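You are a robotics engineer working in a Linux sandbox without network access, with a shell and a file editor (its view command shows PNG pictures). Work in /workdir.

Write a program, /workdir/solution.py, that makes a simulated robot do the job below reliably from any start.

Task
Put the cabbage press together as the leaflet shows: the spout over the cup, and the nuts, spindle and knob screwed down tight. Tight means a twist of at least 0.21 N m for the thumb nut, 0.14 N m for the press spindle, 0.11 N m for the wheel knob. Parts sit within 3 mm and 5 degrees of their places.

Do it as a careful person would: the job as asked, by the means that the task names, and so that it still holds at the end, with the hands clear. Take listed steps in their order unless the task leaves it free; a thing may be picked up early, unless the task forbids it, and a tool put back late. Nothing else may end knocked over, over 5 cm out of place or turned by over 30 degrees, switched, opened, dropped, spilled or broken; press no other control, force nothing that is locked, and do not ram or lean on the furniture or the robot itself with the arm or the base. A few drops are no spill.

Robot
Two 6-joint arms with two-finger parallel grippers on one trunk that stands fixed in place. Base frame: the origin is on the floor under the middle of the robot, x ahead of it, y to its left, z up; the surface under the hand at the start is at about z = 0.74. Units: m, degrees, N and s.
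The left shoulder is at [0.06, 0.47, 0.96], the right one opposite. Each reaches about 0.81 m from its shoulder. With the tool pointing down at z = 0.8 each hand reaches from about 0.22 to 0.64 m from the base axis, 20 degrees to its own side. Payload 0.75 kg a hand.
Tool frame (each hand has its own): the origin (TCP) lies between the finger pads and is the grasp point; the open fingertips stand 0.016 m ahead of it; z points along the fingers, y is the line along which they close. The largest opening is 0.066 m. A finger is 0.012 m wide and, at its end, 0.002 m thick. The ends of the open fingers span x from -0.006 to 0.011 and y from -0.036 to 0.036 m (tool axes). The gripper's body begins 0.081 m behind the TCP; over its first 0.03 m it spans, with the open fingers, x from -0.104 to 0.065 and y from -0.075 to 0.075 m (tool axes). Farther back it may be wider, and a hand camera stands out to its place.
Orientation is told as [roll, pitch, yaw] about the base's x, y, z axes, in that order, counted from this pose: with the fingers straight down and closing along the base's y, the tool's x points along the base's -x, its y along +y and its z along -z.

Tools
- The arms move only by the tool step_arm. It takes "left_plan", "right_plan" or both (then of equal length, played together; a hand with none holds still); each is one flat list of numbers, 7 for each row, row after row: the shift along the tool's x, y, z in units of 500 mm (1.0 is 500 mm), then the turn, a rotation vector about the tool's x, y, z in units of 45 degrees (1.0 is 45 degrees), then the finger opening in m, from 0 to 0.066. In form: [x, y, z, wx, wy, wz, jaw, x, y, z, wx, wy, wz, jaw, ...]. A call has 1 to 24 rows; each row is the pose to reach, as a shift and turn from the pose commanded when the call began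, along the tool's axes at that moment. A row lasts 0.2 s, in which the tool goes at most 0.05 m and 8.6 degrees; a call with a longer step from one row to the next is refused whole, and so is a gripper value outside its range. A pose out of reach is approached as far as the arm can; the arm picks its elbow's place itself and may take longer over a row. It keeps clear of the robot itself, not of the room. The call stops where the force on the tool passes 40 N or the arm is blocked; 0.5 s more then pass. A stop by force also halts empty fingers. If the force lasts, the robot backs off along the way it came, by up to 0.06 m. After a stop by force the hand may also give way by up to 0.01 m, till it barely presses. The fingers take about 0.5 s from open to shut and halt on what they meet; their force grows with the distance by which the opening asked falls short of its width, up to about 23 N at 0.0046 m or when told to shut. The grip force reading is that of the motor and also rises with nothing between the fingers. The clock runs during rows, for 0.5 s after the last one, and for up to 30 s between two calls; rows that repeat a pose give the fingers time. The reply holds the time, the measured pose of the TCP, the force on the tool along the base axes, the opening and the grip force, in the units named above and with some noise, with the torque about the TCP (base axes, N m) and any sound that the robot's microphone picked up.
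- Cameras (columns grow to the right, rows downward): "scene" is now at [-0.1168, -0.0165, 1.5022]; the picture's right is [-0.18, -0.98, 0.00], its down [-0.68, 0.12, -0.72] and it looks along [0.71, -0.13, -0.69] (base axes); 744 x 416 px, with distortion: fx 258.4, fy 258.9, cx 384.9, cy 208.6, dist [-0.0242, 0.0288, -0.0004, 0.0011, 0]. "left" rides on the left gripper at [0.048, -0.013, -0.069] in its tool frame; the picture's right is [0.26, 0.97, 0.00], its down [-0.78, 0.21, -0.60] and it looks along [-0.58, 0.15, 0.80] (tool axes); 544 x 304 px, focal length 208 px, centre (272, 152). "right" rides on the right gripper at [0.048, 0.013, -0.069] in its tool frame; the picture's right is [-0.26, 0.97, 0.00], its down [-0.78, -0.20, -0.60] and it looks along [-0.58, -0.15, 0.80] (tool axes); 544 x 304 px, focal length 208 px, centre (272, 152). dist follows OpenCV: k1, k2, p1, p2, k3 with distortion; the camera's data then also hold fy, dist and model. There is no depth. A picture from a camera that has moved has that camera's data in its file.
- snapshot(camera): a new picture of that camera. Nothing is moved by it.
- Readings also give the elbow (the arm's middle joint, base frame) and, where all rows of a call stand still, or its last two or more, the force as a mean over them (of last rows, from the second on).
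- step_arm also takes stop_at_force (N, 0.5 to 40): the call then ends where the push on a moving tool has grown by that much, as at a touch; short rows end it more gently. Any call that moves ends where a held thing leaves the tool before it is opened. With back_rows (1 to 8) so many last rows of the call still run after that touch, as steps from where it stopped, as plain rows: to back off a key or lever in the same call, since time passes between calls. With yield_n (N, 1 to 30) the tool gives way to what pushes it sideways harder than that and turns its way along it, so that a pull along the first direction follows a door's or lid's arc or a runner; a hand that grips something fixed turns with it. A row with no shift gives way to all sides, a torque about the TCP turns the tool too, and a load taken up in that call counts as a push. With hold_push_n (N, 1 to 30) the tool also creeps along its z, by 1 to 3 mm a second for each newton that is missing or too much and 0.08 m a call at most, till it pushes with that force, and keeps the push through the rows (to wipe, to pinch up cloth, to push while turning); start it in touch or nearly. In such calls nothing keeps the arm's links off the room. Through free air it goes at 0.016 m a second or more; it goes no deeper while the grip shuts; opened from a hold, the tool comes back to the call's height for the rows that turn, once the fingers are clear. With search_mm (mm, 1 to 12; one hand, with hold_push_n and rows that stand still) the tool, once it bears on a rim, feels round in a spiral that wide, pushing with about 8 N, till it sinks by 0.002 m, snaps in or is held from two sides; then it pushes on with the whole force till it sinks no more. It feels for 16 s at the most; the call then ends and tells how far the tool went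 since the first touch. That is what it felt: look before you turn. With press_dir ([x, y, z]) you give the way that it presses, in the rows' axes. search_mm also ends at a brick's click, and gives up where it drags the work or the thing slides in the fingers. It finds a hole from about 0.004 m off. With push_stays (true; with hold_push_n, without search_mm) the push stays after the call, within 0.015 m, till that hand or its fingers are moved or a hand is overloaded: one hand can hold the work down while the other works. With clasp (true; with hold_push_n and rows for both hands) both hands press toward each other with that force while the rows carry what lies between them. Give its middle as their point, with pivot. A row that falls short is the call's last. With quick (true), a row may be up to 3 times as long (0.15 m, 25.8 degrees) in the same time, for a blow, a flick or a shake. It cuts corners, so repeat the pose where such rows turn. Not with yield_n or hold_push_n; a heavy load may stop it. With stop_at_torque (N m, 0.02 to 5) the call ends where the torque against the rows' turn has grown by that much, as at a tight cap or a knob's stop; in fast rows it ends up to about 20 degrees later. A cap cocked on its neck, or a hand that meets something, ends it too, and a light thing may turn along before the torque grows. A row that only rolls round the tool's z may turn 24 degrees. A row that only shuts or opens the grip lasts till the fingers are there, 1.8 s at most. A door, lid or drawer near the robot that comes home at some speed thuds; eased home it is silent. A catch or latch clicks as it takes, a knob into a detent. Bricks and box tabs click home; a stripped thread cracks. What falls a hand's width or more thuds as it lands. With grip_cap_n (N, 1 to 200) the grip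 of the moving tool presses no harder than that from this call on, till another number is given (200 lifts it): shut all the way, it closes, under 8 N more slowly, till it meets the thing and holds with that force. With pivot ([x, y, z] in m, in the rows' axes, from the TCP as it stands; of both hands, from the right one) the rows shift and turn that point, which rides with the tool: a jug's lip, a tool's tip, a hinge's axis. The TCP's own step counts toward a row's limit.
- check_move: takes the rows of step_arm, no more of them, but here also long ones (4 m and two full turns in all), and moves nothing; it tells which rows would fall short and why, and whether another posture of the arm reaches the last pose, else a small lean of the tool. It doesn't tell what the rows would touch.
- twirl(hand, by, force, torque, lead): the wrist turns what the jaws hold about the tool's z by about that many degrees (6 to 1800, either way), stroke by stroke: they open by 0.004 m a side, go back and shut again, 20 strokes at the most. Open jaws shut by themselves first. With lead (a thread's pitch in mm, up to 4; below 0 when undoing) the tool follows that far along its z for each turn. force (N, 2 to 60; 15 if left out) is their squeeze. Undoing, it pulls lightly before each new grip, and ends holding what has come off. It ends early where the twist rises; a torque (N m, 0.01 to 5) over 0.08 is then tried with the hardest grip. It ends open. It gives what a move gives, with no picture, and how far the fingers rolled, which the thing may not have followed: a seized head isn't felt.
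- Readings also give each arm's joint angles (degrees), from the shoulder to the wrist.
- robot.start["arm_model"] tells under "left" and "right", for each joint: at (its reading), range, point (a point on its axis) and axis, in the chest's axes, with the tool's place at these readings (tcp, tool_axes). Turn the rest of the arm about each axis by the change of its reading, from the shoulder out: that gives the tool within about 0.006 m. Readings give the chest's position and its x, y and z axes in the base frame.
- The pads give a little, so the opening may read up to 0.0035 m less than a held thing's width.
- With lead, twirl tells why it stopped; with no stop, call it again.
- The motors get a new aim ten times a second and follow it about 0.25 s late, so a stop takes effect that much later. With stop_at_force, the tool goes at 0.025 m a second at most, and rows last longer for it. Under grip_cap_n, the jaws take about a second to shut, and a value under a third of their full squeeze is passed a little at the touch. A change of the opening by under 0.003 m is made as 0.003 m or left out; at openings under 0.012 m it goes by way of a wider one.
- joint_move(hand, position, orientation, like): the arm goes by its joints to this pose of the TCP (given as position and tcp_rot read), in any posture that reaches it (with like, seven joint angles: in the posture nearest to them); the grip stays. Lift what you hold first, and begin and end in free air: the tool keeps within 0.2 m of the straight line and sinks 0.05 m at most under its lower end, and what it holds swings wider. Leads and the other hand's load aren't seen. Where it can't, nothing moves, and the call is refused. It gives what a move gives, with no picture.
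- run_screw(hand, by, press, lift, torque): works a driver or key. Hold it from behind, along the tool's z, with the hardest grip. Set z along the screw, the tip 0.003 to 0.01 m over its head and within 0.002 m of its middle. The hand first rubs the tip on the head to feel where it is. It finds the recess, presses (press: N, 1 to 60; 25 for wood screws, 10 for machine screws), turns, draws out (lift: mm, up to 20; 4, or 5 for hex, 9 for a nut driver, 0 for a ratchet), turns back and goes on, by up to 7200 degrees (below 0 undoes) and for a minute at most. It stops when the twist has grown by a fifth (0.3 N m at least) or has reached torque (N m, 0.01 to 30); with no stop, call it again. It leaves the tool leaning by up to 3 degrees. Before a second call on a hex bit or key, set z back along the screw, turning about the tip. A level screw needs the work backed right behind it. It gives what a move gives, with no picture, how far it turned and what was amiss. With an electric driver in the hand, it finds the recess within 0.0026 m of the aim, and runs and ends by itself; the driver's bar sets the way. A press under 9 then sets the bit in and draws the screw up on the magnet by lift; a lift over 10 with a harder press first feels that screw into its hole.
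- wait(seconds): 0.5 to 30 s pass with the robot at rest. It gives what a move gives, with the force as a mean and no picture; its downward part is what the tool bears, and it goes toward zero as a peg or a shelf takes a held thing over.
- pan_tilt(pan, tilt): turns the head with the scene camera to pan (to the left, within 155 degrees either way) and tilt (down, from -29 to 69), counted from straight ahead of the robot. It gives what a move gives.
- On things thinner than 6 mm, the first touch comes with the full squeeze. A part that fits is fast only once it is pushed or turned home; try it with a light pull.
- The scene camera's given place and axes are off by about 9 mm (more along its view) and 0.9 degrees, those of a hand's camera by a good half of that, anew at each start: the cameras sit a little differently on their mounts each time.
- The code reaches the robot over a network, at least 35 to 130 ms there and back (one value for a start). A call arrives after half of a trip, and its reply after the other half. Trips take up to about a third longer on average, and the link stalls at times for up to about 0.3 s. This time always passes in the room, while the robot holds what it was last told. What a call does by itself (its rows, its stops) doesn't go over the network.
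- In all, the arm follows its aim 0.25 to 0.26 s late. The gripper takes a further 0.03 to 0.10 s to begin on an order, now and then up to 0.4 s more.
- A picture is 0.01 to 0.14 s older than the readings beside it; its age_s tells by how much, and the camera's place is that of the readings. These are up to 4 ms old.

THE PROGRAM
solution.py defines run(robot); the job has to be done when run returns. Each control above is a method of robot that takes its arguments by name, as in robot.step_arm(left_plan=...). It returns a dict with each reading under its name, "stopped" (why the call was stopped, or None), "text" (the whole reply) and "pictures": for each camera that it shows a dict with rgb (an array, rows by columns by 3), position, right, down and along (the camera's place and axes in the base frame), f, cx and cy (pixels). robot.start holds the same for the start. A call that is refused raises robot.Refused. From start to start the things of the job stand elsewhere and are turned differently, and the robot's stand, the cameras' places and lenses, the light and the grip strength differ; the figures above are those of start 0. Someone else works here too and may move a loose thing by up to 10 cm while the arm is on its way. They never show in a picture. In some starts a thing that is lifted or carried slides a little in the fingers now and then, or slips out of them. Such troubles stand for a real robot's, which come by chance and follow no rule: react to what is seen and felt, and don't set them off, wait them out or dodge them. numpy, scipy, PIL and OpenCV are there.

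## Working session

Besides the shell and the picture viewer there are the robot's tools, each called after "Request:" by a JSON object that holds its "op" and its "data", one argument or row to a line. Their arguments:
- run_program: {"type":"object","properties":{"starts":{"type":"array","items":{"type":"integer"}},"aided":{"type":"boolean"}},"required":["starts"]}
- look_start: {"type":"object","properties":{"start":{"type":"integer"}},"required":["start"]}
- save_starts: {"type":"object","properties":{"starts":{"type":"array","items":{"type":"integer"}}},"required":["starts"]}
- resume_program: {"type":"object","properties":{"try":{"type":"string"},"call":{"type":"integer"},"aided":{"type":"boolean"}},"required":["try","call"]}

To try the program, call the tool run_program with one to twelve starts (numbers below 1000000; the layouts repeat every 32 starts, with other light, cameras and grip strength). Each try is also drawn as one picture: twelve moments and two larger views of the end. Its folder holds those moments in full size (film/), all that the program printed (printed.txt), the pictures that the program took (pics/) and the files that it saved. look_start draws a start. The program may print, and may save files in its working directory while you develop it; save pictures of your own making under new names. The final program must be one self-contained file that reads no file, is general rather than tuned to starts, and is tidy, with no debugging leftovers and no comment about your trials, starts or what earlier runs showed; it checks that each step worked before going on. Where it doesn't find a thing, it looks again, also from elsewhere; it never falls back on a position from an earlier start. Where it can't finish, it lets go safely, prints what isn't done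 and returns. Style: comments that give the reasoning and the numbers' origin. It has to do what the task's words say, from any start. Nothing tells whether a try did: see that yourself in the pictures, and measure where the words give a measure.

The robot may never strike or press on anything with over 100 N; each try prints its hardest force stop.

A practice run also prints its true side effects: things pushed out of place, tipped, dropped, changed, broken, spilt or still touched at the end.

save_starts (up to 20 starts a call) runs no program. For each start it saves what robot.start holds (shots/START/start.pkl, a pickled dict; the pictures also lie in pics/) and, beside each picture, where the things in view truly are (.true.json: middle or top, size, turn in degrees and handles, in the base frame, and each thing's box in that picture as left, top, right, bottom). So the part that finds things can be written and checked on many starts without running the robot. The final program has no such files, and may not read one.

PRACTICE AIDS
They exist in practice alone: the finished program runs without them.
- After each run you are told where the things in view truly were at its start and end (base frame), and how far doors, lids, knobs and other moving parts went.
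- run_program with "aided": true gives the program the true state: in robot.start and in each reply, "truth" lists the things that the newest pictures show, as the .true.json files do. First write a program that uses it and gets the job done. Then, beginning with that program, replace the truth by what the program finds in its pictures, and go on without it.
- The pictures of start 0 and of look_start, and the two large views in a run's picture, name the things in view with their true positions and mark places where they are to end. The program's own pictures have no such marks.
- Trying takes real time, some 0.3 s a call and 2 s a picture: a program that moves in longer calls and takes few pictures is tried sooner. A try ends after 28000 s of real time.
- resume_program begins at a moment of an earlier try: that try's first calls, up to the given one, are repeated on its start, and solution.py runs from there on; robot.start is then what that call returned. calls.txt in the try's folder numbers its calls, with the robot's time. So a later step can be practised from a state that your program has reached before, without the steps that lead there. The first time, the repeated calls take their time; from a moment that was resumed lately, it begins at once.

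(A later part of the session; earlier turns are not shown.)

```bash
cd /workdir; cat src/d_shapes.py | sed -n 1,89p; cat src/i_eyes.py src/f_sight.py
```

```text
from b_chain import *
from c_pictures import *

# ----------------------------------------------------------------------------
# Shapes, in mm, as measured in close-up pictures. A part's origin is the middle of its
# foot, with z up as it sits in the press.
# ----------------------------------------------------------------------------

ROD_Y, RING_X = 85, -78                  # from the pedestal's axis, with x away from the robot
ALONG_X = about(1, np.pi / 2)
SHAPES = dict(
    base=[Block('green', (-111.5, 59.3), (-104.4, 104.4), (3, 12.4)),
          Round('green', 45.3, 12.4, 45.6, top=40),
          Round('steel', 27.3, 12.4, 17.9, 'ti', bore=24.1, at=(RING_X, 0)),
          *[Round('steel', 3.6, 12.4, 152, 's', at=(0, y)) for y in (-ROD_Y, ROD_Y)],
          *[Round('steel', 3.3, 152, 167, 'ts', at=(0, y)) for y in (-ROD_Y, ROD_Y)]],
    cup=[Round('white', 22.5, 1, 26, 'tis', bore=20.1, top=23.7), Round('white', 20.1, 0, 3, '')],
    pan=[Round('steel', 60, 3, 30, 'tis', bore=57.4), Round('steel', 57.4, 0, 8, ''),
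         Round('steel', 42.4, 8, 13.3, 't'), Round('steel', 4, 60, 79, 'ts', at=(0, 0, 8), axes=ALONG_X)],
    basket=[Round('wood', 48.3, 1, 62, 'tijs', bore=43.6)],
    plunger=[Round('wood', 42.1, 1, 8.7), Round('steel', 10.3, 8.7, 65, 'ts')],
    sleeve=[Round('steel', 9.9, 0, 121, 'tbis', bore=4.6)],
    beam=[Block('green', (-103, 103), (-15.9, 15.9), (0.5, 16)),
          *[Round('hole', r, 15.9, 16.05, 't', at=(x, 0)) for x, r in ((-ROD_Y, 3.9), (0, 6.3), (ROD_Y, 3.9))]],
    nut=[Round('brass', 14.6, 4.9, 15, 'tbsi', bore=4.5), Round('brass', 9, 0, 4.9, '')],
    spindle=[Round('steel', 6.6, 0.5, 40, 'bs'), Round('brass', 13.6, 40, 55), Round('steel', 3.4, 55, 81.5, 'ts')],
    wheel=[Round('red', 45.8, 2.6, 10.1, 'tbijs', bore=37.8), Round('red', 11.9, 0, 14, 'ti', bore=4.2),
           *[Round('red', 3.2, 12, 38, 's', at=(0, 0, 6.5), axes=about(2, a * DEG) @ ALONG_X) for a in (0, 120, 240)]],
    knob=[Round('black', 12.6, 0.5, 17.9), Round('black', 12.6, 17.9, 23, 'ts', top=7.9)],
    board=[Block('wood', (-84.7, 84.7), (-29.6, 29.6), (0, 11.3)), Round('wood', 14, 11.3, 36, 'ti', bore=7.1, at=(55, 0))],
    leaflet=[Block('paper', (0, 1), (-210, 210), (0, 305), axes=about(1, 30 * DEG))])


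DETAIL = dict(board=1, pan=3, wheel=2, beam=1)       # from this solid on, a shape tells what its outline cannot: socket, spout, spokes, holes
BY_WALL = ('pan', 'basket', 'wheel')       # too wide for the fingers, so held by the wall or rim


def kind_of(name):
    return name.split()[0]


def finger(side):
    """One finger of the shut gripper: its tapered end, whose edges show well, and its root."""
    def level(x0, x1, inner, outer, z):
        return (x0, x1, *sorted((side * inner, side * outer)), z)
    return [Wedge('finger', level(-15.4, 16.6, 3.8, 19.9, -25), level(-1.35, 8.95, 0, 0.1, 15.5)),
            Wedge('finger', level(-27, 35, 6, 25, -58), level(-16, 19, 3.8, 21, -25), edges=False),
            Wedge('finger', level(-22, 28, 6, 26, -81), level(-27, 35, 6, 25, -58), edges=False)]


FINGERS = {side: finger(side) for side in (1, -1)}
RAIL = Block('black', (-25, 25), (-75, 75), (-102, -81), '')
MOTOR = Block('black', (-28, 28), (-32, 32), (-165, -102), '')
CAMERA = Block('black', (25, 65), (-28, 28), (-98, -66), '')
BRACKET = Block('black', (-104, -25), (-24, 24), (-150, -81), '')
WRIST, LOWER_ARM, UPPER = Round('black', 38, -30, 60, ''), Round('black', 38, -300, 0, ''), Round('black', 45, 0, 300, '')
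PLATFORM = Block('black', (-300, 175), (-700, 700), (740, 835), '')      # what the arms stand on, from the table's height up


def finger_balls():
    """Balls that fill the +y finger, with its pad; a row is x, y, z and radius."""
    zs = (-75, -58, -40, -25, -14, -5, 2, 7, 11, 14.5)
    low, high = np.interp(zs, (-58, -25, 0, 16), (-27, -16, -7, -6)), np.interp(zs, (-58, -25, 16), (35, 19, 9.5))
    inner, outer = np.interp(zs, (-58, -25, -5), (6, 3.8, 0)), np.interp(zs, (-58, -25, 16), (26, 20.5, 2))
    return np.array([(x, (a + b) / 2, z, (b - a) / 2) for z, x0, x1, a, b in zip(zs, low, high, inner, outer)
                     for x in np.linspace(x0 + (b - a) / 2, x1 - (b - a) / 2, 4)]) * MM


def block_balls(block, radius):
    grid = [np.linspace(a + 0.7 * radius, b - 0.7 * radius, max(round((b - a) / (1.5 * radius)), 1))
            for a, b in zip(block.low, block.high)]
    return np.array([(x, y, z, radius) for x in grid[0] for y in grid[1] for z in grid[2]])


def skin_balls(kind, pitch=11 * MM):
    """Balls that cover a part's surface."""
    grid = np.stack(np.meshgrid(*[np.arange(-20, 26) * pitch] * 3), -1).reshape(-1, 3)
    off = np.min([solid.distance(carry(inverse(solid.frame), grid)) for solid in SHAPES[kind]], 0)
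    near = np.abs(off) < 0.5 * pitch
    return np.c_[grid[near], np.maximum(1 * MM - off[near], 0)]


FINGER_BALLS = finger_balls()
BODY_BALLS = np.vstack([block_balls(RAIL, 17 * MM), block_balls(MOTOR, 24 * MM),
                        block_balls(CAMERA, 16 * MM), block_balls(BRACKET, 19 * MM)])
SKIN = {kind: skin_balls(kind) for kind in SHAPES}
# The middle and radius of a ball round each part.
MIDDLE = {kind: (balls[:, :3].min(0) + balls[:, :3].max(0)) / 2 for kind, balls in SKIN.items()}
BOUND = {kind: np.linalg.norm(balls[:, :3] - MIDDLE[kind], axis=1).max() + 8 * MM for kind, balls in SKIN.items()}
from h_arms import *

# ----------------------------------------------------------------------------
# Looking.
# ----------------------------------------------------------------------------

GOOD_FIT = 0.36                          # a fit counts from this share of matched edges on


def white_balance(rgb):
    """Gains that make the table grey; it is the commonest bright colour."""
    colours = rgb[::2, ::2].reshape(-1, 3) / 255
    light = colours.mean(1)
    bright = colours[(light > np.percentile(light, 55)) & (light < 0.96)]
    off = np.linalg.norm(tint_of(bright) - np.median(tint_of(bright), 0), axis=1)
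    table = np.median(bright[off <= np.median(off)], 0)
    return table.mean() / table


class Eyes:
    def __init__(self, arms):
        self.arms, self.world, self.balance = arms, arms.world, {}

    def picture(self, camera):
        reply = self.arms.robot.snapshot(camera=camera)
        shot = reply['pictures'][camera]
        note_picture(self.world, camera, reply)  #dev
        if camera not in self.balance:
            self.balance[camera] = white_balance(shot['rgb'])
        return Picture(shot, self.balance[camera])

    def fit(self, camera, picture, name):
        """Fit one thing to a picture: the fit's quality if it is there, 0 if not, None if it is out of sight.

        A part may have slid in the fingers or been pushed, so other guesses are tried, too. They must fit clearly better.
        """
        world = self.world
        fit = Fit(world, camera + ' camera', picture, name).run()
        if name not in HANDS and world.parents[name] != 'base' and (fit.quality < GOOD_FIT + 0.15 or world.parents[name]):
            others = [Fit(world, camera + ' camera', picture, name, guess).run() for guess in world.guesses(name)]
            wide = max(others, key=lambda other: other.quality * (other.count > 0.7 * fit.count) - 3 * size(other.guess.step))
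            if wide.quality > max(1.15 * fit.quality + 0.03, GOOD_FIT) and wide.count > max(0.7 * fit.count, 30):
                note_fit(fit, False)  #dev
                fit = wide
        found = fit.quality * (fit.quality > GOOD_FIT) if fit.count else None
        note_fit(fit, found)  #dev
        if found:
            fit.absorb()
        return found

    def look(self, camera, *names):
        """Take a picture and fit the named things; returns those that were found."""
        picture = self.picture(camera)
        return [name for name in names if self.fit(camera, picture, name)]

    def look_at_press(self, camera, *names):
        """The same for the press as far as it stands, and the named things."""
        built = [name for name in self.world.parts() if self.world.parents[name] == 'base' and name not in names]
        return self.look(camera, 'base', *built[::-1], *names)

    def sees(self, hand, T, point):
        """Whether nothing but the thing at the point itself lies on the line of sight from that tool pose."""
        eye = (T @ self.world.poses[hand + ' camera'])[:3, 3]
        balls = np.c_[np.linspace(eye, point + 0.045 * unit(eye - point), 25), np.zeros(25)]
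        other = arm_cloud(OTHER[hand], self.world.posture(OTHER[hand]), self.world.opening[OTHER[hand]])
        return Room(self.world, hand, other=other, floor=False).gaps(balls) > 2 * MM

    def face(self, hand, point, far, slant, heading=None):
        """Bring a hand's camera to where it sees a point. False if there is no such place."""
        room = Room(self.world, hand, other=self.arms.cloud(OTHER[hand]))
        for T in viewpoints(self.world, hand, point, far, slant, heading)[:400]:
            if room.around(T, self.arms.jaw[hand], self.arms.load(hand)) > 0.025 and self.sees(hand, T, point):
                self.arms.travel(hand, T)
                return True
        return False
from e_world import *

# ----------------------------------------------------------------------------
# Fitting a known part to a picture.
# ----------------------------------------------------------------------------


class Fit:
    """A part's shape fitted to one picture, starting from where the filter expects it and a guess."""

    def __init__(self, world, eye, picture, name, guess=Guess()):
        self.world, self.eye, self.picture, self.name, self.guess = world, eye, picture, name, guess
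        self.camera, self.expected = world.at(eye), nudged(world.at(name), guess.step)
        self.prior = world.spread(name, eye) + MODEL_ERROR + guess.cov
        self.shape, self.others = world.solids(name, np.eye(4)), world.scenery(eye, name)
        self.step, self.quality, self.count = np.zeros(6), 0.0, 0

    def edges(self, spacing):
        T = nudged(self.expected, self.step)
        edges = Edges(self.picture, self.camera, [(solid, T @ P) for solid, P in self.shape], self.others, spacing)
        return edges, edges.motion(self.camera, T[:3, 3])

    def run(self):
        prior, self.step = self.prior, np.zeros(6)
        for _ in range(3):
            edges, motion = self.edges(6)
            if len(edges) < 10:
                return self
            across = np.einsum('ei,eij->ej', edges.normal, motion)
            blur = np.sqrt(np.mean(np.einsum('ei,ij,ej->e', across, prior, across)))
            if blur < 1.6:
                break
            self.step += sweep(edges, motion, prior, self.world.random)
            prior = prior * min(0.1, (3 / blur) ** 2)
        return self.refine(self.step)

    def refine(self, step):
        """Draw the edges from that step onto the nearest ones of the picture."""
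        self.step = step
        for spreads in ((2.5, 2.0), (1.5, 1.2, 1.0)):
            edges, motion = self.edges(3)
            if len(edges) < 15:
                return self
            across, built = np.einsum('ei,eij->ej', edges.normal, motion), self.step.copy()
            base = edges.at
            for spread in spreads:
                edges.at = base + motion @ (self.step - built)
                off, sure = edges.measure(spread)
                weight = sure / (1 + (off / (0.6 * spread)) ** 2) ** 2
                self.weight = across.T @ (across * weight[:, None]) / 0.8 ** 2
                self.pull = across.T @ (weight * off) / 0.8 ** 2 + self.weight @ self.step
                self.step = self.prior @ np.linalg.solve(np.eye(6) + self.weight @ self.prior, self.pull)
        self.shown, self.matched = edges, sure * np.exp(-off ** 2 / 2)
        self.quality, self.count = float(self.matched.sum() / edges.clear.sum()), len(edges)
        if self.name == 'beam' and (edges.owners > 0).sum() > 12:          # its long edges match wherever it lies along them
            self.quality = min(self.quality, 0.25 + self.detail())
        self.surprise = float(self.step @ np.linalg.solve(self.prior, self.step))  #dev
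        return self

    def result(self):
        return nudged(self.expected, self.step)

    def detail(self):
        """The quality for the shape's details alone."""
        mine = self.shown.owners >= DETAIL.get(kind_of(self.name), 0)
        return self.matched[mine].sum() / max(self.shown.clear[mine].sum(), 8)

    def colours(self):
        return self.shown.colours(self.shown.at)

    def absorb(self):
        if self.guess.cov.any():
            self.world.loosen(self.name, *self.guess)
        damp = np.linalg.inv(np.eye(6) + self.weight @ MODEL_ERROR)
        self.world.absorb(self.world.relative(self.name, self.eye), damp @ self.weight, damp @ self.pull)
```

```bash
cd /workdir; ls runs/057_start179 runs/057_start179/film | head -40; sed -n '790,1260p' runs/057_start179/log.txt | grep -E "ACTION|TROUBLE|AT |DOWN|SEATED|TRUTH column|TRUTH cross|in hand|prove|STOP|LEADS|REFUTED|fit sleeve right" | cut -c1-200 | head -70
```

```text
runs/057_start179:
calls.txt
ck0.pkl
ck101.pkl
ck124.pkl
ck149.pkl
ck171.pkl
ck201.pkl
ck220.pkl
ck241.pkl
ck252.pkl
ck304.pkl
ck312.pkl
ck322.pkl
ck340.pkl
ck355.pkl
ck370.pkl
ck379.pkl
ck384.pkl
ck389.pkl
ck394.pkl
ck399.pkl
ck404.pkl
ck84.pkl
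film
film.png
lag.pkl
layout.pkl
log.txt
pics
printed.txt
solution.py
w

runs/057_start179/film:
00_0s.png
01_40s.png
02_69s.png
03_144s.png
04_193s.png
ACTION put sleeve right ('right', np.float64(1.0), array([ 0.402, -0.042,  0.754]), 'tilt', 30) t 444.3
        fit sleeve right: ok  q=1.05 n=95 sur=3 step=[-0.   1.   0.8  0.1  0.1  0.1]
        fit sleeve right: ok  q=1.05 n=99 sur=1 step=[-0.3  0.1  0.5  0.1 -0.1 -0. ]
        fit sleeve right: ok  q=1.04 n=106 sur=1 step=[ 0.2 -0.2  0.4  0.1  0.   0. ]
        fit sleeve right: ok  q=1.17 n=97 sur=4 step=[ 2.1  1.3  0.8  0.5 -0.5  0.1]
   in hand [ 1.2  0.4 -0.5 -0.3 -0.  -0.3]
      #252 t=459.3  R n=22 p=[ 599.3  -92.  1001. ] F=[-17.8, -12.6, -5.4] w=0.0/21.0  STOP stopped in row 5 (right hand): the held thing left the tool; the commanded pose is now the measured one stop
TROUBLE the right arm was stopped: stopped in row 5 (right hand): the held thing left the tool; the commanded pose is now the measured one
        TRUTH column sleeve [0.614, -0.051, 0.812] yaw -76.0 tilt 0 [0.752, 0.873] 
        TRUTH column sleeve [0.627, -0.104, 0.857] yaw -85.0 tilt 1 [0.796, 0.917] 
        TRUTH cross beam [0.513, -0.177, 0.748] yaw 143.0 tilt 0 [0.74, 0.756] 
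LEADS [] {'sleeve right'} []
        prove sleeve right: q=0.15 d=0.15 c=0.44 n=61 [ 0.624 -0.117  0.812] -76
LEADS [] {'sleeve right'} []
        prove sleeve right: q=0.21 d=0.21 c=0.52 n=83 [ 0.624 -0.104  0.812] -75
LEADS [] {'sleeve right'} []
LEADS [] {'sleeve right'} []
LEADS [] {'sleeve right'} []
LEADS [] {'sleeve right'} []
LEADS [] {'sleeve right'} []
LEADS [] {'sleeve right'} []
LEADS [] {'sleeve right'} []
LEADS [] {'sleeve right'} []
LEADS [] {'sleeve right'} []
LEADS [] {'sleeve right'} []
        prove sleeve right: q=0.39 d=0.39 c=0.40 n=38 [0.626 0.52  0.75 ] 63
        prove sleeve right: q=0.04 d=0.04 c=1.00 n=33 [0.643 0.485 0.75 ] -28
        prove sleeve right: q=0.38 d=0.38 c=0.34 n=37 [0.634 0.523 0.75 ] 72
        prove sleeve right: q=0.00 d=0.00 c=1.00 n=64 [0.595 0.464 0.75 ] 77
        prove sleeve right: q=0.02 d=0.02 c=0.99 n=56 [0.59  0.466 0.75 ] -31
LEADS [('sleeve right', 0.29, 0.58, 0.45), ('sleeve right', 0.27, 0.54, 0.43)] {'sleeve right'} []
        prove sleeve right: q=0.29 d=0.29 c=0.62 n=60 [0.657 0.533 0.75 ] 75
LEADS [('sleeve right', 0.27, 0.54, 0.43)] {'sleeve right'} []
LEADS [('sleeve right', 0.38, 0.73, 0.55), ('sleeve right', 0.34, 0.77, 0.43)] {'sleeve right'} []
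LEADS [('sleeve right', 0.34, 0.77, 0.43)] {'sleeve right'} []
LEADS [('sleeve right', 0.31, 0.77, 0.52)] {'sleeve right'} []
        prove sleeve right: q=0.28 d=0.28 c=0.16 n=22 [ 0.626 -0.104  0.812] -75
        prove sleeve right: q=1.08 d=1.08 c=0.72 n=25 [ 0.528 -0.291  0.8  ] 0
        prove sleeve right: q=1.15 d=1.15 c=0.58 n=28 [ 0.524 -0.314  0.801] 0
LEADS [] set() ['sleeve right']
        fit sleeve right: NO  q=0.08 n=58 sur=1 step=[ 1.   0.1 -0.  -0.   0.  -0. ]
   REFUTED sleeve right
        prove sleeve right: q=0.92 d=0.92 c=0.57 n=23 [ 0.308 -0.184  0.75 ] 142
LEADS [] set() ['sleeve right']
        fit sleeve right: NO  q=0.20 n=91 sur=1 step=[-0.5 -0.1 -0.   0.1  0.  -1. ]
        fit sleeve right: ok  q=0.82 n=93 sur=12 step=[-15.1   5.3  -0.1   5.2   0.2   2.3]
ACTION put sleeve right ('right', np.float64(2.4), array([ 0.403, -0.038,  0.754]), 'tilt', 50) t 561.5
        fit sleeve right: ok  q=0.89 n=98 sur=17 step=[ 3.   8.9 -3.4 -5.3 -3.3 -2.8]
        fit sleeve right: ok  q=0.91 n=82 sur=1 step=[ 0.6  0.  -0.1 -0.2  0.  -0. ]
      #312 t=573.9  R n=2 p=[ 291.6 -136.9  755.1] F=[-0.7, -1.7, 0.7] w=33.9/0.1  STOP stopped in row 2 (right hand): the force on the tool passed its limit at 40 N (the readings are from after the s
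TROUBLE the right hand was stopped: stopped in row 2 (right hand): the force on the tool passed its limit at 40 N (the readings are from after the stop); the commanded pose is now the measured one
        TRUTH column sleeve [0.614, -0.05, 0.812] yaw -75.0 tilt 0 [0.752, 0.873] 
        TRUTH column sleeve [0.539, -0.141, 0.76] yaw -74.0 tilt 80 [0.737, 0.782] 
        TRUTH cross beam [0.513, -0.177, 0.748] yaw 143.0 tilt 0 [0.74, 0.756] 
```

View /workdir/runs/057_start179/film.png

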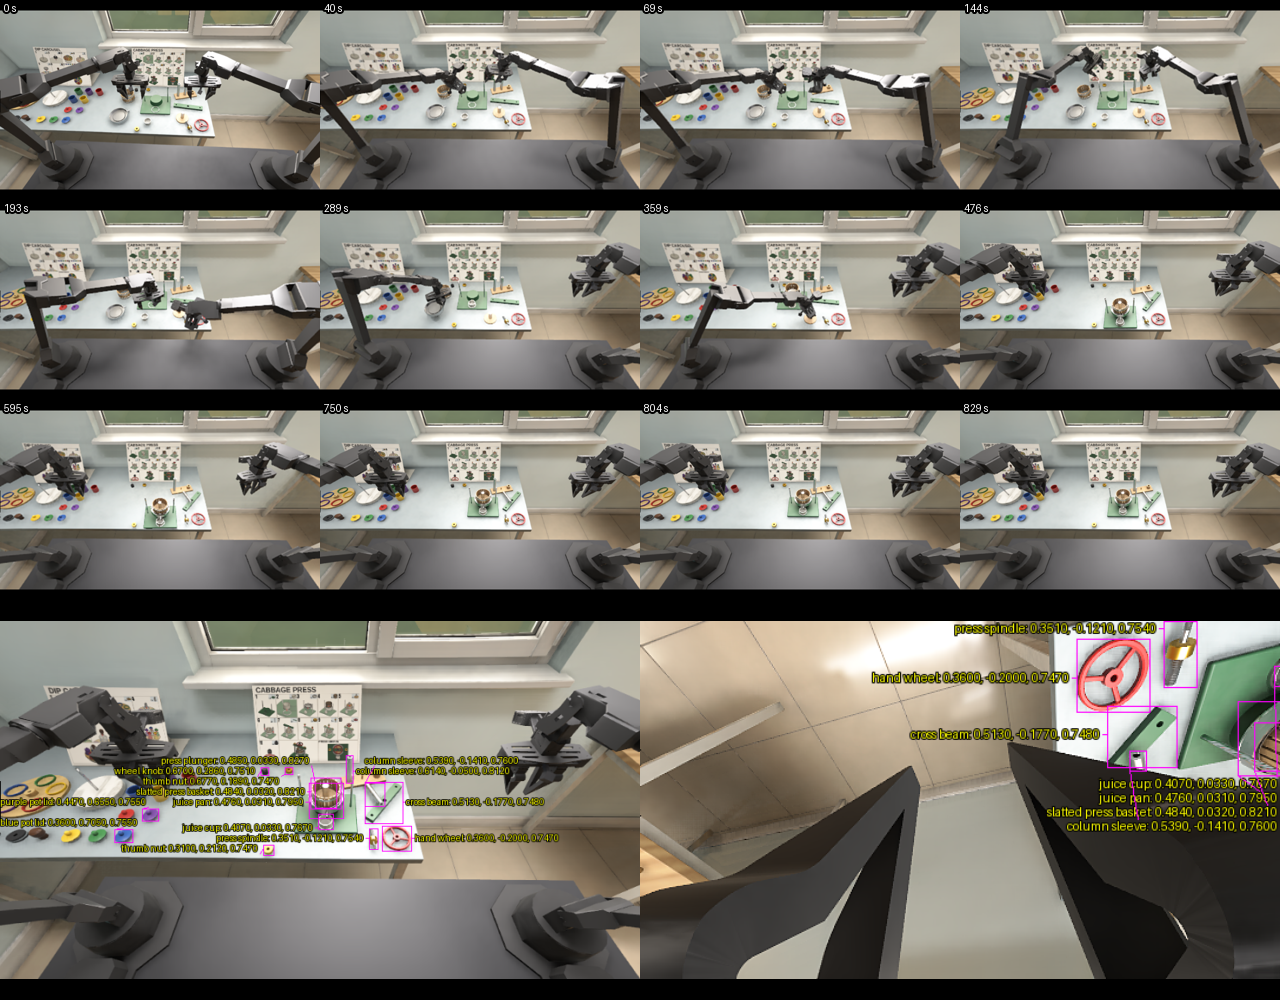

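```bash
cd /workdir; sed -n '1040,3000p' runs/057_start180/log.txt | grep -E "ACTION|TROUBLE|AT |DOWN|SEATED|TRUTH column|TRUTH thumb|TRUTH red dip|in hand|prove.*d=(0.[5-9]|1)|STOP|REFUTED" | grep -v "0.611, -0.092\|0.295, 0.357" | cut -c1-170 | head -70
```

```text
   AT plunger [ 0.   1.1 46.8] lean [ 1.1 -1.1]
   DOWN plunger [ 0.9 -1.6  0. ] wanted 0.0
   AT plunger [ 0.5 -1.5  0.2] lean [0.3 0.2]
   SEATED? plunger [ 0.2 -1.4  0.9] 0.5 0.0
   SEATED? plunger [ 0.2 -1.4  0.9] 0.5 0.0
ACTION relay spindle ('right', np.float64(2.1), array([ 0.366, -0.113,  0.748]), 'tilt', 8) t 408.8
   in hand [ 0.2 -0.1 -2.1  2.1  1.1 -0. ]
   AT spindle [ 0.1  1.6 38.2] lean [ 53.7 -18.3]
   AT spindle [-1.6  5.6  0. ] lean [ 55.8 -10.4]
ACTION relay nut right ('right', np.float64(1.2), array([ 0.316, -0.121,  0.74 ]), 'tilt', 10) t 448.0
   in hand [-0.1 -0.3 -2.2  0.8 -0.1 -0.3]
TROUBLE the nut right lies badly in the hand
        TRUTH column sleeve [0.61, -0.147, 0.812] yaw -91.0 tilt 0 [0.752, 0.873] 
        TRUTH thumb nut [0.318, 0.063, 0.787] yaw -80.0 tilt 0 [0.78, 0.795] 
   AT nut right [-0.2 -0.3 38.2] lean [-0.2  0.5]
        TRUTH thumb nut [0.317, 0.064, 0.792] yaw -50.0 tilt 0 [0.784, 0.799] 
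   AT nut right [-1.1 -3.1 -0.6] lean [-0.3 -0.1]
        TRUTH thumb nut [0.317, 0.063, 0.747] yaw -50.0 tilt 0 [0.74, 0.755] 
ACTION relay nut right ('right', np.float64(1.1), array([ 0.316, -0.121,  0.74 ]), 'tilt', 10) t 480.7
   in hand [ 0.1  0.2  1.2 -0.2  1.5 -0.3]
   AT nut right [-0.7 -0.7 35.8] lean [1.  0.3]
        TRUTH thumb nut [0.313, -0.123, 0.78] yaw -139.0 tilt 2 [0.772, 0.788] 
   AT nut right [ 0.3 -1.7  0.3] lean [0. 0.]
        TRUTH thumb nut [0.313, -0.123, 0.747] yaw -139.0 tilt 0 [0.74, 0.755] 
ACTION slide base [0.359 0.05  0.74 ] t 507.5
ACTION put sleeve right ('right', np.float64(0.5), array([ 0.358, -0.035,  0.754]), 'tilt', 20) t 544.3
   in hand [  1.2  -0.6 -12.1  -0.1   1.4   0.3]
   AT sleeve right [ -4.6  -0.9 180.3] lean [-1.  -1.5]
        TRUTH column sleeve [0.349, -0.035, 0.995] yaw -67.0 tilt 2 [0.934, 1.056] 
   AT sleeve right [ -1.3  -0.4 167. ] lean [-0.2 -0.2]
        TRUTH column sleeve [0.354, -0.033, 0.981] yaw -66.0 tilt 0 [0.92, 1.041] 
   DOWN sleeve right [ -1.4  -1.6 142.2] wanted 149.0
   AT sleeve right [ -0.8  -1.4 142.5] lean [1.1 1. ]
        TRUTH column sleeve [0.356, -0.033, 0.957] yaw -66.0 tilt 2 [0.896, 1.017] 
   DOWN sleeve right [ 6.2  6.2 28.6] wanted 25.8
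   DOWN sleeve right [ 5.4  4.2 30.7] wanted 25.8
   DOWN sleeve right [ 5.   3.4 31.9] wanted 25.8
   AT sleeve right [ 0.8  0.8 34. ] lean [-0.2 -0.4]
        TRUTH column sleeve [0.355, -0.033, 0.848] yaw -56.0 tilt 0 [0.788, 0.908] 
   DOWN sleeve right [10.9 12.8 28.2] wanted 24.6
   DOWN sleeve right [ 8.9  9.1 31.5] wanted 24.6
   DOWN sleeve right [ 6.6  7.1 34.2] wanted 24.6
   AT sleeve right [-0.6  0.3 34.8] lean [ 0.3 -0.4]
        TRUTH column sleeve [0.355, -0.034, 0.848] yaw -58.0 tilt 1 [0.788, 0.909] 
      #343 t=624.3  R n=3 p=[385.4 -10.5 859. ] F=[2.5, 4.7, 0.3] w=0.0/25.6  STOP stopped in row 3 (right hand): the held thing left the tool; the commanded pose is now 
TROUBLE lowering the sleeve right: stopped in row 3 (right hand): the held thing left the tool; the commanded pose is now the measured one
        TRUTH column sleeve [0.355, -0.034, 0.848] yaw -58.0 tilt 1 [0.788, 0.909] 
        TRUTH thumb nut [0.313, -0.123, 0.747] yaw -139.0 tilt 0 [0.74, 0.755] 
        prove sleeve right: q=0.56 d=0.56 c=0.85 n=63 [0.646 0.706 0.75 ] 89
        prove sleeve right: q=0.54 d=0.54 c=0.57 n=52 [0.646 0.694 0.75 ] -82
        prove sleeve right: q=0.55 d=0.55 c=0.59 n=43 [0.594 0.521 0.75 ] -6
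        prove sleeve right: q=0.70 d=0.70 c=0.52 n=55 [0.565 0.523 0.75 ] -81
ACTION relay sleeve right ('left', np.float64(7.0), array([0.526, 0.419, 0.74 ]), 'tilt', 55) t 691.2
      #392 t=724.6  L n=1 p=[562.1 527.5 789.9] F=[0.0, 0.2, 1.5] w=17.4/2.7  STOP stopped in row 1 (left hand): the force on the tool passed its limit at 42 N (the readi
   in hand [ 5.5 -4.5 22.9 -2.3  2.6 -6. ]
   AT sleeve right [-21.9  -8.5  12.7] lean [ 4.3 -1.7]
        TRUTH column sleeve [0.355, -0.035, 0.814] yaw -113.0 tilt 0 [0.754, 0.875] 
   AT sleeve right [-2.1 -4.2 -0. ] lean [ 0. -0.]
        TRUTH column sleeve [0.355, -0.035, 0.814] yaw -113.0 tilt 0 [0.754, 0.875] 
ACTION put sleeve right ('left', np.float64(0.5), array([ 0.358, -0.035,  0.754]), 'tilt', 20) t 741.4
TROUBLE the sleeve right is not where it was
        TRUTH column sleeve [0.355, -0.035, 0.814] yaw -113.0 tilt 0 [0.754, 0.875] 
        TRUTH thumb nut [0.313, -0.123, 0.747] yaw -139.0 tilt 0 [0.74, 0.755] 
        TRUTH red dip pot [0.549, 0.467, 0.762] yaw -178.0 tilt 0 [0.74, 0.784] 
        prove knob: q=0.50 d=0.50 c=0.27 n=28 [ 0.367 -0.094  0.751] 0
        prove sleeve right: q=0.50 d=0.50 c=0.14 n=76 [ 0.616 -0.148  0.812] -91
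        prove sleeve right: q=0.84 d=0.84 c=0.85 n=53 [ 0.582 -0.266  0.801] 0
        prove knob: q=0.56 d=0.56 c=0.34 n=24 [0.586 0.495 0.751] 0
ACTION put sleeve right ('right', np.float64(0.0), array([ 0.358, -0.035,  0.754]), 'tilt', 10) t 867.3
TROUBLE the grip on the sleeve right is 0 mm wide
```

```bash
cd /workdir; sed -n '1290,1440p' runs/057_start180/log.txt | grep -E "#[0-9]+ t=|DOWN|AT |fit sleeve right|picture" | cut -c1-150 | tail -52; cat dev/show.py | head -30
```

```text
      #316 picture right
        fit sleeve right: ok  q=1.35 n=127 sur=26 step=[-1.   0.2  2.   1.5 -1.2 -1.4]
      #317 picture left
        fit sleeve right: ok  q=1.47 n=56 sur=1 step=[ 0.3 -0.2  0.5 -0.   0.   0.2]
   AT sleeve right [ -4.6  -0.9 180.3] lean [-1.  -1.5]
      #318 t=569.9  R n=2 p=[ 360.4  -30.7 1016.5] F=[-7.8, -10.4, -5.8] w=17.8/32.5   
      #319 picture right
        fit sleeve right: ok  q=1.32 n=127 sur=4 step=[-0.1 -0.1  0.3  0.3 -0.4 -0.3]
      #320 picture left
        fit sleeve right: ok  q=1.49 n=59 sur=8 step=[ 0.9  0.1 -0.1  0.   0.2  0.5]
   AT sleeve right [ -1.3  -0.4 167. ] lean [-0.2 -0.2]
      #321 t=572.5  R n=1 p=[ 363.3  -29.8 1006.1] F=[0.7, 1.7, 3.3] w=17.8/33.0   
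      #322 t=573.9  R n=4 p=[363.4 -29.4 991. ] F=[-7.2, -9.3, -4.4] w=17.8/33.1   
   DOWN sleeve right [ -1.4  -1.6 142.2] wanted 149.0
      #323 picture right
        fit sleeve right: ok  q=1.32 n=127 sur=2 step=[ 0.   0.   0.3  0.3 -0.5 -0.4]
      #324 picture left
        fit sleeve right: ok  q=1.56 n=72 sur=3 step=[ 0.6 -0.2  0.1  0.1  0.2  0.9]
   AT sleeve right [ -0.8  -1.4 142.5] lean [1.1 1. ]
      #325 t=576.7  R n=5 p=[363.5 -30.  956. ] F=[1.6, 1.6, 2.5] w=17.8/32.6   
      #326 t=578.3  R n=5 p=[363.1 -29.7 920.7] F=[-0.8, -0.9, 5.1] w=17.8/32.9   
      #327 t=580.2  R n=5 p=[363.1 -29.8 892.3] F=[-4.5, -5.1, 11.0] w=17.8/33.0   
      #328 t=581.8  R n=5 p=[365.4 -26.8 878.6] F=[-8.8, -13.0, 23.3] w=17.6/32.8   
      #329 t=583.0  R n=3 p=[367.2 -25.3 877.4] F=[-9.2, -14.1, 8.9] w=15.3/33.2   
   DOWN sleeve right [ 6.2  6.2 28.6] wanted 25.8
      #330 t=588.4  R n=24 p=[367.4 -25.9 879.4] F=[-4.0, -6.5, 4.9] w=15.3/33.4   
   DOWN sleeve right [ 5.4  4.2 30.7] wanted 25.8
      #331 t=593.7  R n=24 p=[367.9 -25.8 880.6] F=[-1.1, -1.7, 7.3] w=15.3/32.9   
   DOWN sleeve right [ 5.   3.4 31.9] wanted 25.8
      #332 t=599.1  R n=24 p=[368.7 -24.5 881.1] F=[-5.0, -8.8, 5.6] w=14.7/33.3   
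      #333 picture right
        fit sleeve right: NO  q=0.65 n=114 sur=10 step=[ 1.8  1.1 -1.3  1.4 -1.5  2.8]
        fit sleeve right: ok  q=1.04 n=126 sur=8 step=[-4.5 -4.4  1.2  1.  -1.  -0. ]
      #334 picture left
        fit sleeve right: ok  q=1.18 n=48 sur=1 step=[-0.5  0.  -0.2 -0.2  0.2 -0.2]
   AT sleeve right [ 0.8  0.8 34. ] lean [-0.2 -0.4]
      #335 t=601.7  R n=4 p=[375.2 -16.6 876.4] F=[-7.9, -12.3, 19.0] w=10.9/32.3   
      #336 t=603.0  R n=3 p=[376.6 -15.1 876.1] F=[-11.6, -17.4, 10.1] w=10.5/33.1   
   DOWN sleeve right [10.9 12.8 28.2] wanted 24.6
      #337 t=608.4  R n=24 p=[376.4 -16.8 879.2] F=[1.1, 2.7, 6.1] w=10.1/32.6   
   DOWN sleeve right [ 8.9  9.1 31.5] wanted 24.6
      #338 t=613.8  R n=24 p=[375.8 -17.3 881.4] F=[-6.9, -9.6, 3.4] w=10.1/32.8   
   DOWN sleeve right [ 6.6  7.1 34.2] wanted 24.6
      #339 t=619.2  R n=24 p=[376.4 -17.4 880.9] F=[-0.2, -1.6, 3.1] w=9.9/33.0   
      #340 picture right
        fit sleeve right: NO  q=0.47 n=99 sur=4 step=[ 0.6 -0.5 -0.4  0.3 -0.2  0.3]
        fit sleeve right: ok  q=1.03 n=103 sur=13 step=[-6.5 -6.5  1.   0.7 -0.9 -0.1]
      #341 picture left
        fit sleeve right: ok  q=1.48 n=23 sur=0 step=[-0.2 -0.  -0.  -0.   0.1  0. ]
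   AT sleeve right [-0.6  0.3 34.8] lean [ 0.3 -0.4]
      #342 t=622.4  R n=4 p=[380.5 -13.1 862.6] F=[-3.8, -5.8, 11.9] w=8.2/33.0   
      #343 t=624.3  R n=3 p=[385.4 -10.5 859. ] F=[2.5, 4.7, 0.3] w=0.0/25.6  STOP stopped in row 3 (right hand): the held thing left the tool; the co
"""show.py RUN N [N...] : draws the model (as the filter had it before the picture, or after fits with -f) over pictures"""
import sys,glob; sys.path[:0]=['/workdir/dev','/workdir/src']
from rec import *
from i_eyes import *
from mont import mont,up
def rundir(r): return sorted(glob.glob(f'/workdir/runs/{r}*'))[0]
def load(run,n):
    d=rundir(run); w,cam,shot,truth=pickle.load(open(f'{d}/w/{n}.pkl','rb')); w.cov=w.cov.astype(float); w.__dict__.setdefault('lost',set())
    shot['rgb']=cv2.imread(f'{d}/w/{n}.png')[...,::-1].copy(); return w,cam,shot,truth
def overlay(w,cam,shot,s=2,names=None,im=None):
    pic=Picture(shot); im=up(shot['rgb'],s) if im is None else im
    for n in names if names is not None else w.parts()+list(HANDS):
        e=Edges(pic,w.at(cam+' camera'),w.solids(n),w.scenery(cam+' camera',n),4)
        for u in e.at: cv2.circle(im,tuple(((u+0.5)*s-0.5).round().astype(int)),1,(255,0,255) if n not in HANDS else (0,255,255),-1)
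    return im
if __name__=='__main__':
    a=[x for x in sys.argv[1:] if not x.startswith('-')]; ims=[]; s=1.5 if len(a)>3 else 2
    for n in a[1:]:
        w,cam,shot,_=load(a[0],n)
        im=up(shot['rgb'],s) if '-r' in sys.argv or cam+' camera' not in w.poses else overlay(w,cam,shot,s)
        cv2.putText(im,f'{n} {cam}',(4,16),0,.55,(255,255,0),2); ims.append(im)
    mont(ims,min(2,len(ims)))
```

```bash
cd /workdir/dev; python3 show.py 057_start180 323 333 334 340 -r
```

```text
(no output)
```

View /workdir/v/a.png

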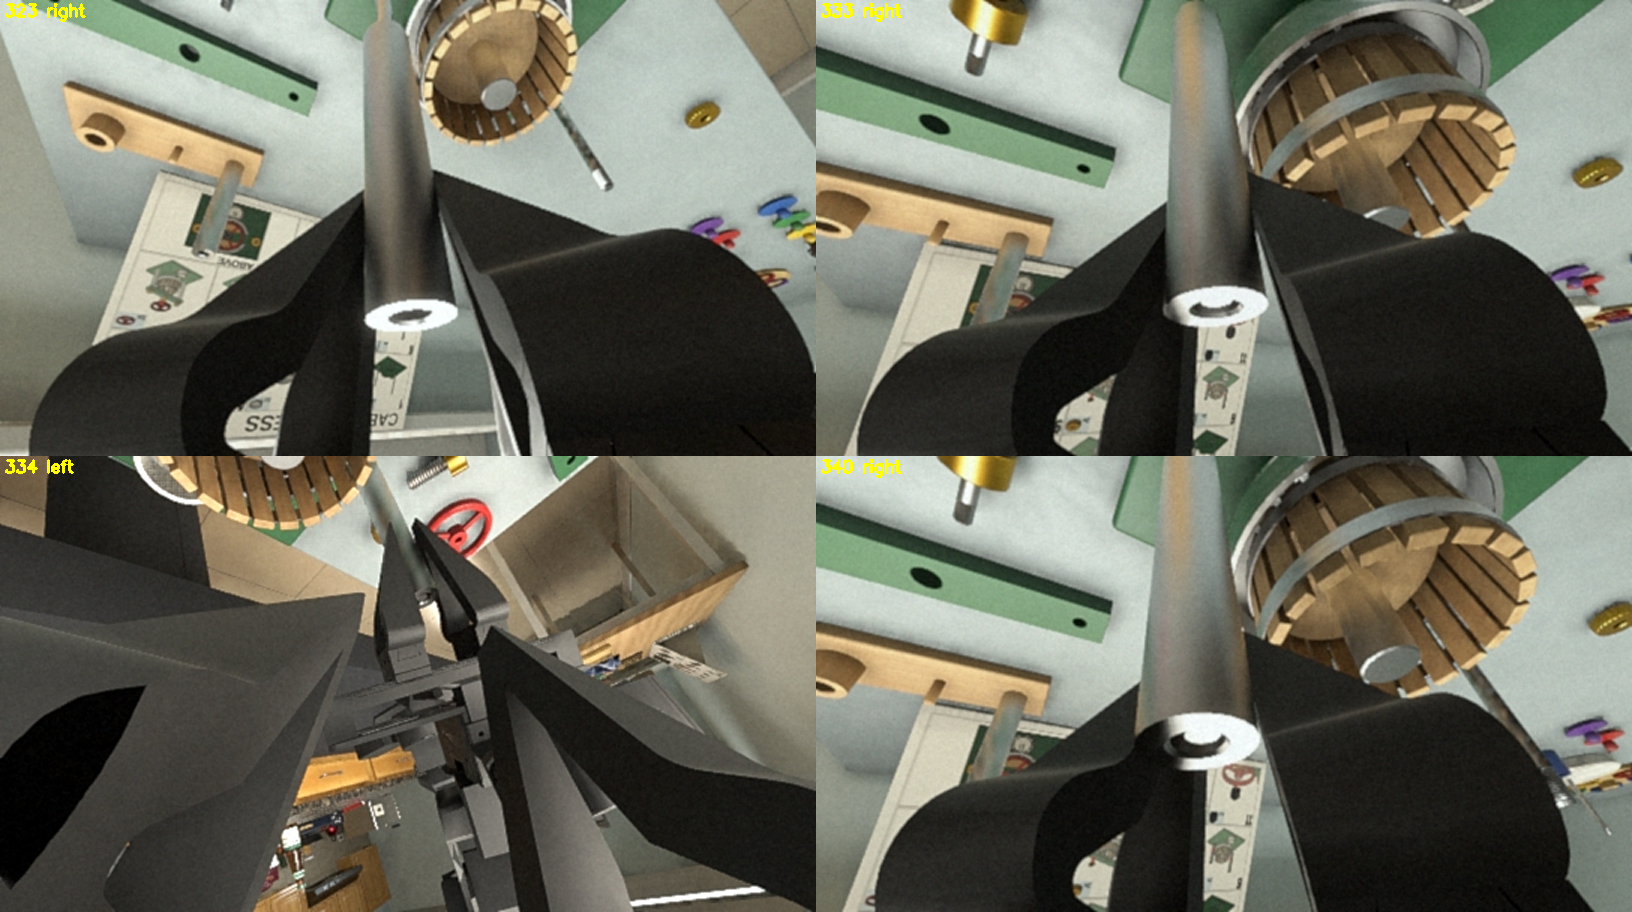

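```bash
cd /workdir; grep -E "DOWN (sleeve|beam|plunger|wheel|spindle)" runs/05[4-7]*/log.txt | awk '{ n=split($0,a,"wanted"); w=a[2]+0; print }' | sed -E 's/runs\/0//; s/_start/\//; s/\/log.txt: +DOWN//; s/ +/ /g; s/ wanted / w/' | awk '{k=$1" "$2; if(k!=p){printf "\n%s:",k; p=k}; sub(/^[^[]*/,""); gsub(/[][]/,""); n=split($0,a," "); printf " %s/%s",a[3],a[4]}' | grep -E "sleeve|beam" | cut -c1-200; sed -n '/def dip/,/def haul/p' src/h_arms.py
```

```text
54/103 sleeve: 145.7/w149.0 0.2/w0.0 152.7/w149.0 147.4/w149.0 -0.2/w0.0
54/103 beam: 31.2/w28.0 31.1/w28.0 31.3/w28.0 0.1/w0.0
54/106 sleeve: 140./w149.0 0.1/w0.0 154./w149.0 153.8/w149.0 153.8/w149.0 1.3/w0.0
54/111 sleeve: 145.5/w149.0 75.9/w71.8 76.6/w71.8 76.9/w71.8 70.1/w66.2 71.6/w66.2 72.6/w66.2 68./w64.0 70.2/w64.0 71.6/w64.0 65.4/w61.8 67.4/w61.8 68.3/w61.8 -0.3/w0.0
54/117 sleeve: 144.1/w149.0 69.5/w65.7 70.7/w65.7 71.1/w65.7 20.4/w16.5 20.5/w16.5 20.5/w16.5 20./w16.0 19.8/w16.0 19.8/w16.0 19.6/w15.6 19.8/w15.6 19.8/w15.6 19./w15.1 19.1/w15.1 19.1/w15.1 18.9/w15.
55/128 sleeve: 141.2/w149.0 0.7/w0.0 143.9/w149.0 0.5/w0.0
55/128 beam: 22.9/w28.0 16.1/w12.3 16.1/w12.3 16./w12.3 16.3/w12.5 16.3/w12.5 16.1/w12.5 16.3/w12.5 16.3/w12.5 16.2/w12.5 16.3/w12.4 16.2/w12.4 16.1/w12.4 16.3/w12.5 16.3/w12.5 16.2/w12.5 16.3/w12.5 1
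55/129 sleeve: 143./w149.0 0.5/w0.0
55/130 sleeve: 146.8/w149.0 0.2/w0.0 142.7/w149.0 -0.1/w0.0
55/130 beam: 23.6/w28.0 16.2/w12.2 16.1/w12.2 16.1/w12.2 0.2/w0.0
55/131 sleeve: 143.1/w149.0 0.4/w0.0 151.2/w149.0 146.4/w149.0 -1./w0.0
55/131 beam: 18.7/w28.0 -0.7/w0.0
55/134 sleeve: 142.3/w149.0 -0.5/w0.0 144.6/w149.0 1.3/w0.0
55/134 beam: 30.2/w28.0 25.7/w28.0 25./w28.0 23.4/w28.0 31./w28.0 28.8/w28.0 17.8/w28.0 -0.2/w0.0
55/135 sleeve: 142.1/w149.0 0.5/w0.0 144.5/w149.0 152.8/w149.0 153./w149.0 152.8/w149.0 -0./w0.0
55/135 beam: 22./w28.0 0.6/w0.0
57/172 sleeve: 142.4/w149.0 0.5/w0.0 140./w149.0 0.4/w0.0
57/172 beam: 22.5/w28.0
57/173 sleeve: 143.4/w149.0 0.5/w0.0 150.5/w149.0 12.3/w9.8 8./w9.8 3.2/w0.0 0.8/w0.0
57/173 beam: 26.6/w28.0 1.3/w0.0
57/174 sleeve: 146.5/w149.0 0.5/w0.0 143.8/w149.0 -2.3/w0.0
57/174 beam: 31.2/w28.0 26.7/w28.0 15.8/w11.7 15.9/w11.7 15.7/w11.7 0./w0.0
57/175 sleeve: 146.5/w149.0 -0.2/w0.0 139.1/w149.0
57/175 beam: 35.1/w28.0 24.8/w28.0 16.2/w12.1 16./w12.1 15.9/w12.1 -0./w0.0
57/177 sleeve: 144.3/w149.0 0.2/w0.0 143.8/w149.0
57/177 beam: 23.6/w28.0 16./w12.0 12.4/w12.0 -0.4/w0.0
57/178 sleeve: 142.6/w149.0 -0.7/w0.0 143.9/w149.0 -0.1/w0.0
57/178 beam: 23.2/w28.0 -0.3/w0.0
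57/180 sleeve: 142.2/w149.0 28.6/w25.8 30.7/w25.8 31.9/w25.8 28.2/w24.6 31.5/w24.6 34.2/w24.6
57/181 sleeve: 145.7/w149.0 0.1/w0.0 142./w149.0 -1.5/w0.0
57/181 beam: 24.4/w28.0 -0.4/w0.0
57/182 sleeve: 144.4/w149.0 0.1/w0.0 140./w149.0 -4.5/w0.0
57/182 beam: 23./w28.0 15.5/w11.8 15.5/w11.8 15.5/w11.8 -0.1/w0.0
57/183 sleeve: 141.5/w149.0 -0.4/w0.0 140./w149.0
57/183 beam: 27.9/w28.0 1.4/w0.0
    def dip(self, hand, point, depth, **options):
        """Lower the tool by the shoulder alone. Near the shoulder's height that is straight down, and no other joint comes unstuck."""
        level = abs(carry(self.world.at(hand), point)[2] - SHOULDER[hand][2]) < 0.1
        return self.shift_joints(hand, self.inch(hand, point, -depth * EZ, (0, 1, 0, 0, not level, 0)), 0.004, **options)

    def wiggle(self, hand, point, middle, radius, press, guided):
        """Lead a point of the tool about a middle and back to it, while it bears on something by that overtravel.

        To find a guide it goes once round. In a guide it jams at the sides, so there it crosses the middle
        again and again while the wrist rocks.
        """
        angles = np.linspace(0, np.pi, 22) if guided else np.linspace(0, 2.5 * np.pi, 11)
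        radii, rock = (radius * np.sin(3 * angles), 1.5 * DEG * np.sin(4 * angles)) if guided else (radius, 0 * angles)
        angles = angles + self.world.random.uniform(0, 2 * np.pi)
        figure = np.pad(np.c_[radii * np.cos(angles), radii * np.sin(angles), 0 * angles], ((0, 2), (0, 0)))
        shifts = (middle - carry(self.world.at(hand), point)) * [1, 1, 0] + figure - press * EZ
        q = self.world.joints[hand] + self.inch(hand, point, shifts) + np.outer(np.r_[rock, 0, 0], np.eye(6)[5])
        ways = np.tanh((np.diff(q, axis=0, prepend=self.world.joints[hand][None]) + [0, 0.06 * DEG, 0, 0, 0, 0]) / (0.03 * DEG))
        return self.play({hand: list(self.command(hand, q, self.friction(hand, q) * ways))})

    def settle(self, hand, goal, point=np.zeros(3), across=1.3 * MM, upward=2.5 * MM, tries=4):
        """Work against the joints' friction till a point of the tool lies where the goal pose has it."""
        for attempt in range(tries + 1):
            tool = self.world.at(hand)
            miss, turned = carry(goal, point) - carry(tool, point), size(step_between(tool, goal)[3:])
            note('   settle', hand, (miss / MM).round(1), round(turned / DEG, 1), (self.bias[hand] / DEG).round(1)[:5], self.roughness[hand].round(1)[:5])  #dev
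            if attempt == tries or size(miss[:2]) < across and abs(miss[2]) < upward and turned < 1.5 * DEG:
                return miss
            if abs(miss[2]) > 6 * MM or size(miss[:2]) > 3 * MM or turned > 1.5 * DEG:
                self.glide(hand, goal, free=True)
            else:
                self.shift_joints(hand, self.inch(hand, point, miss), free=True)
```

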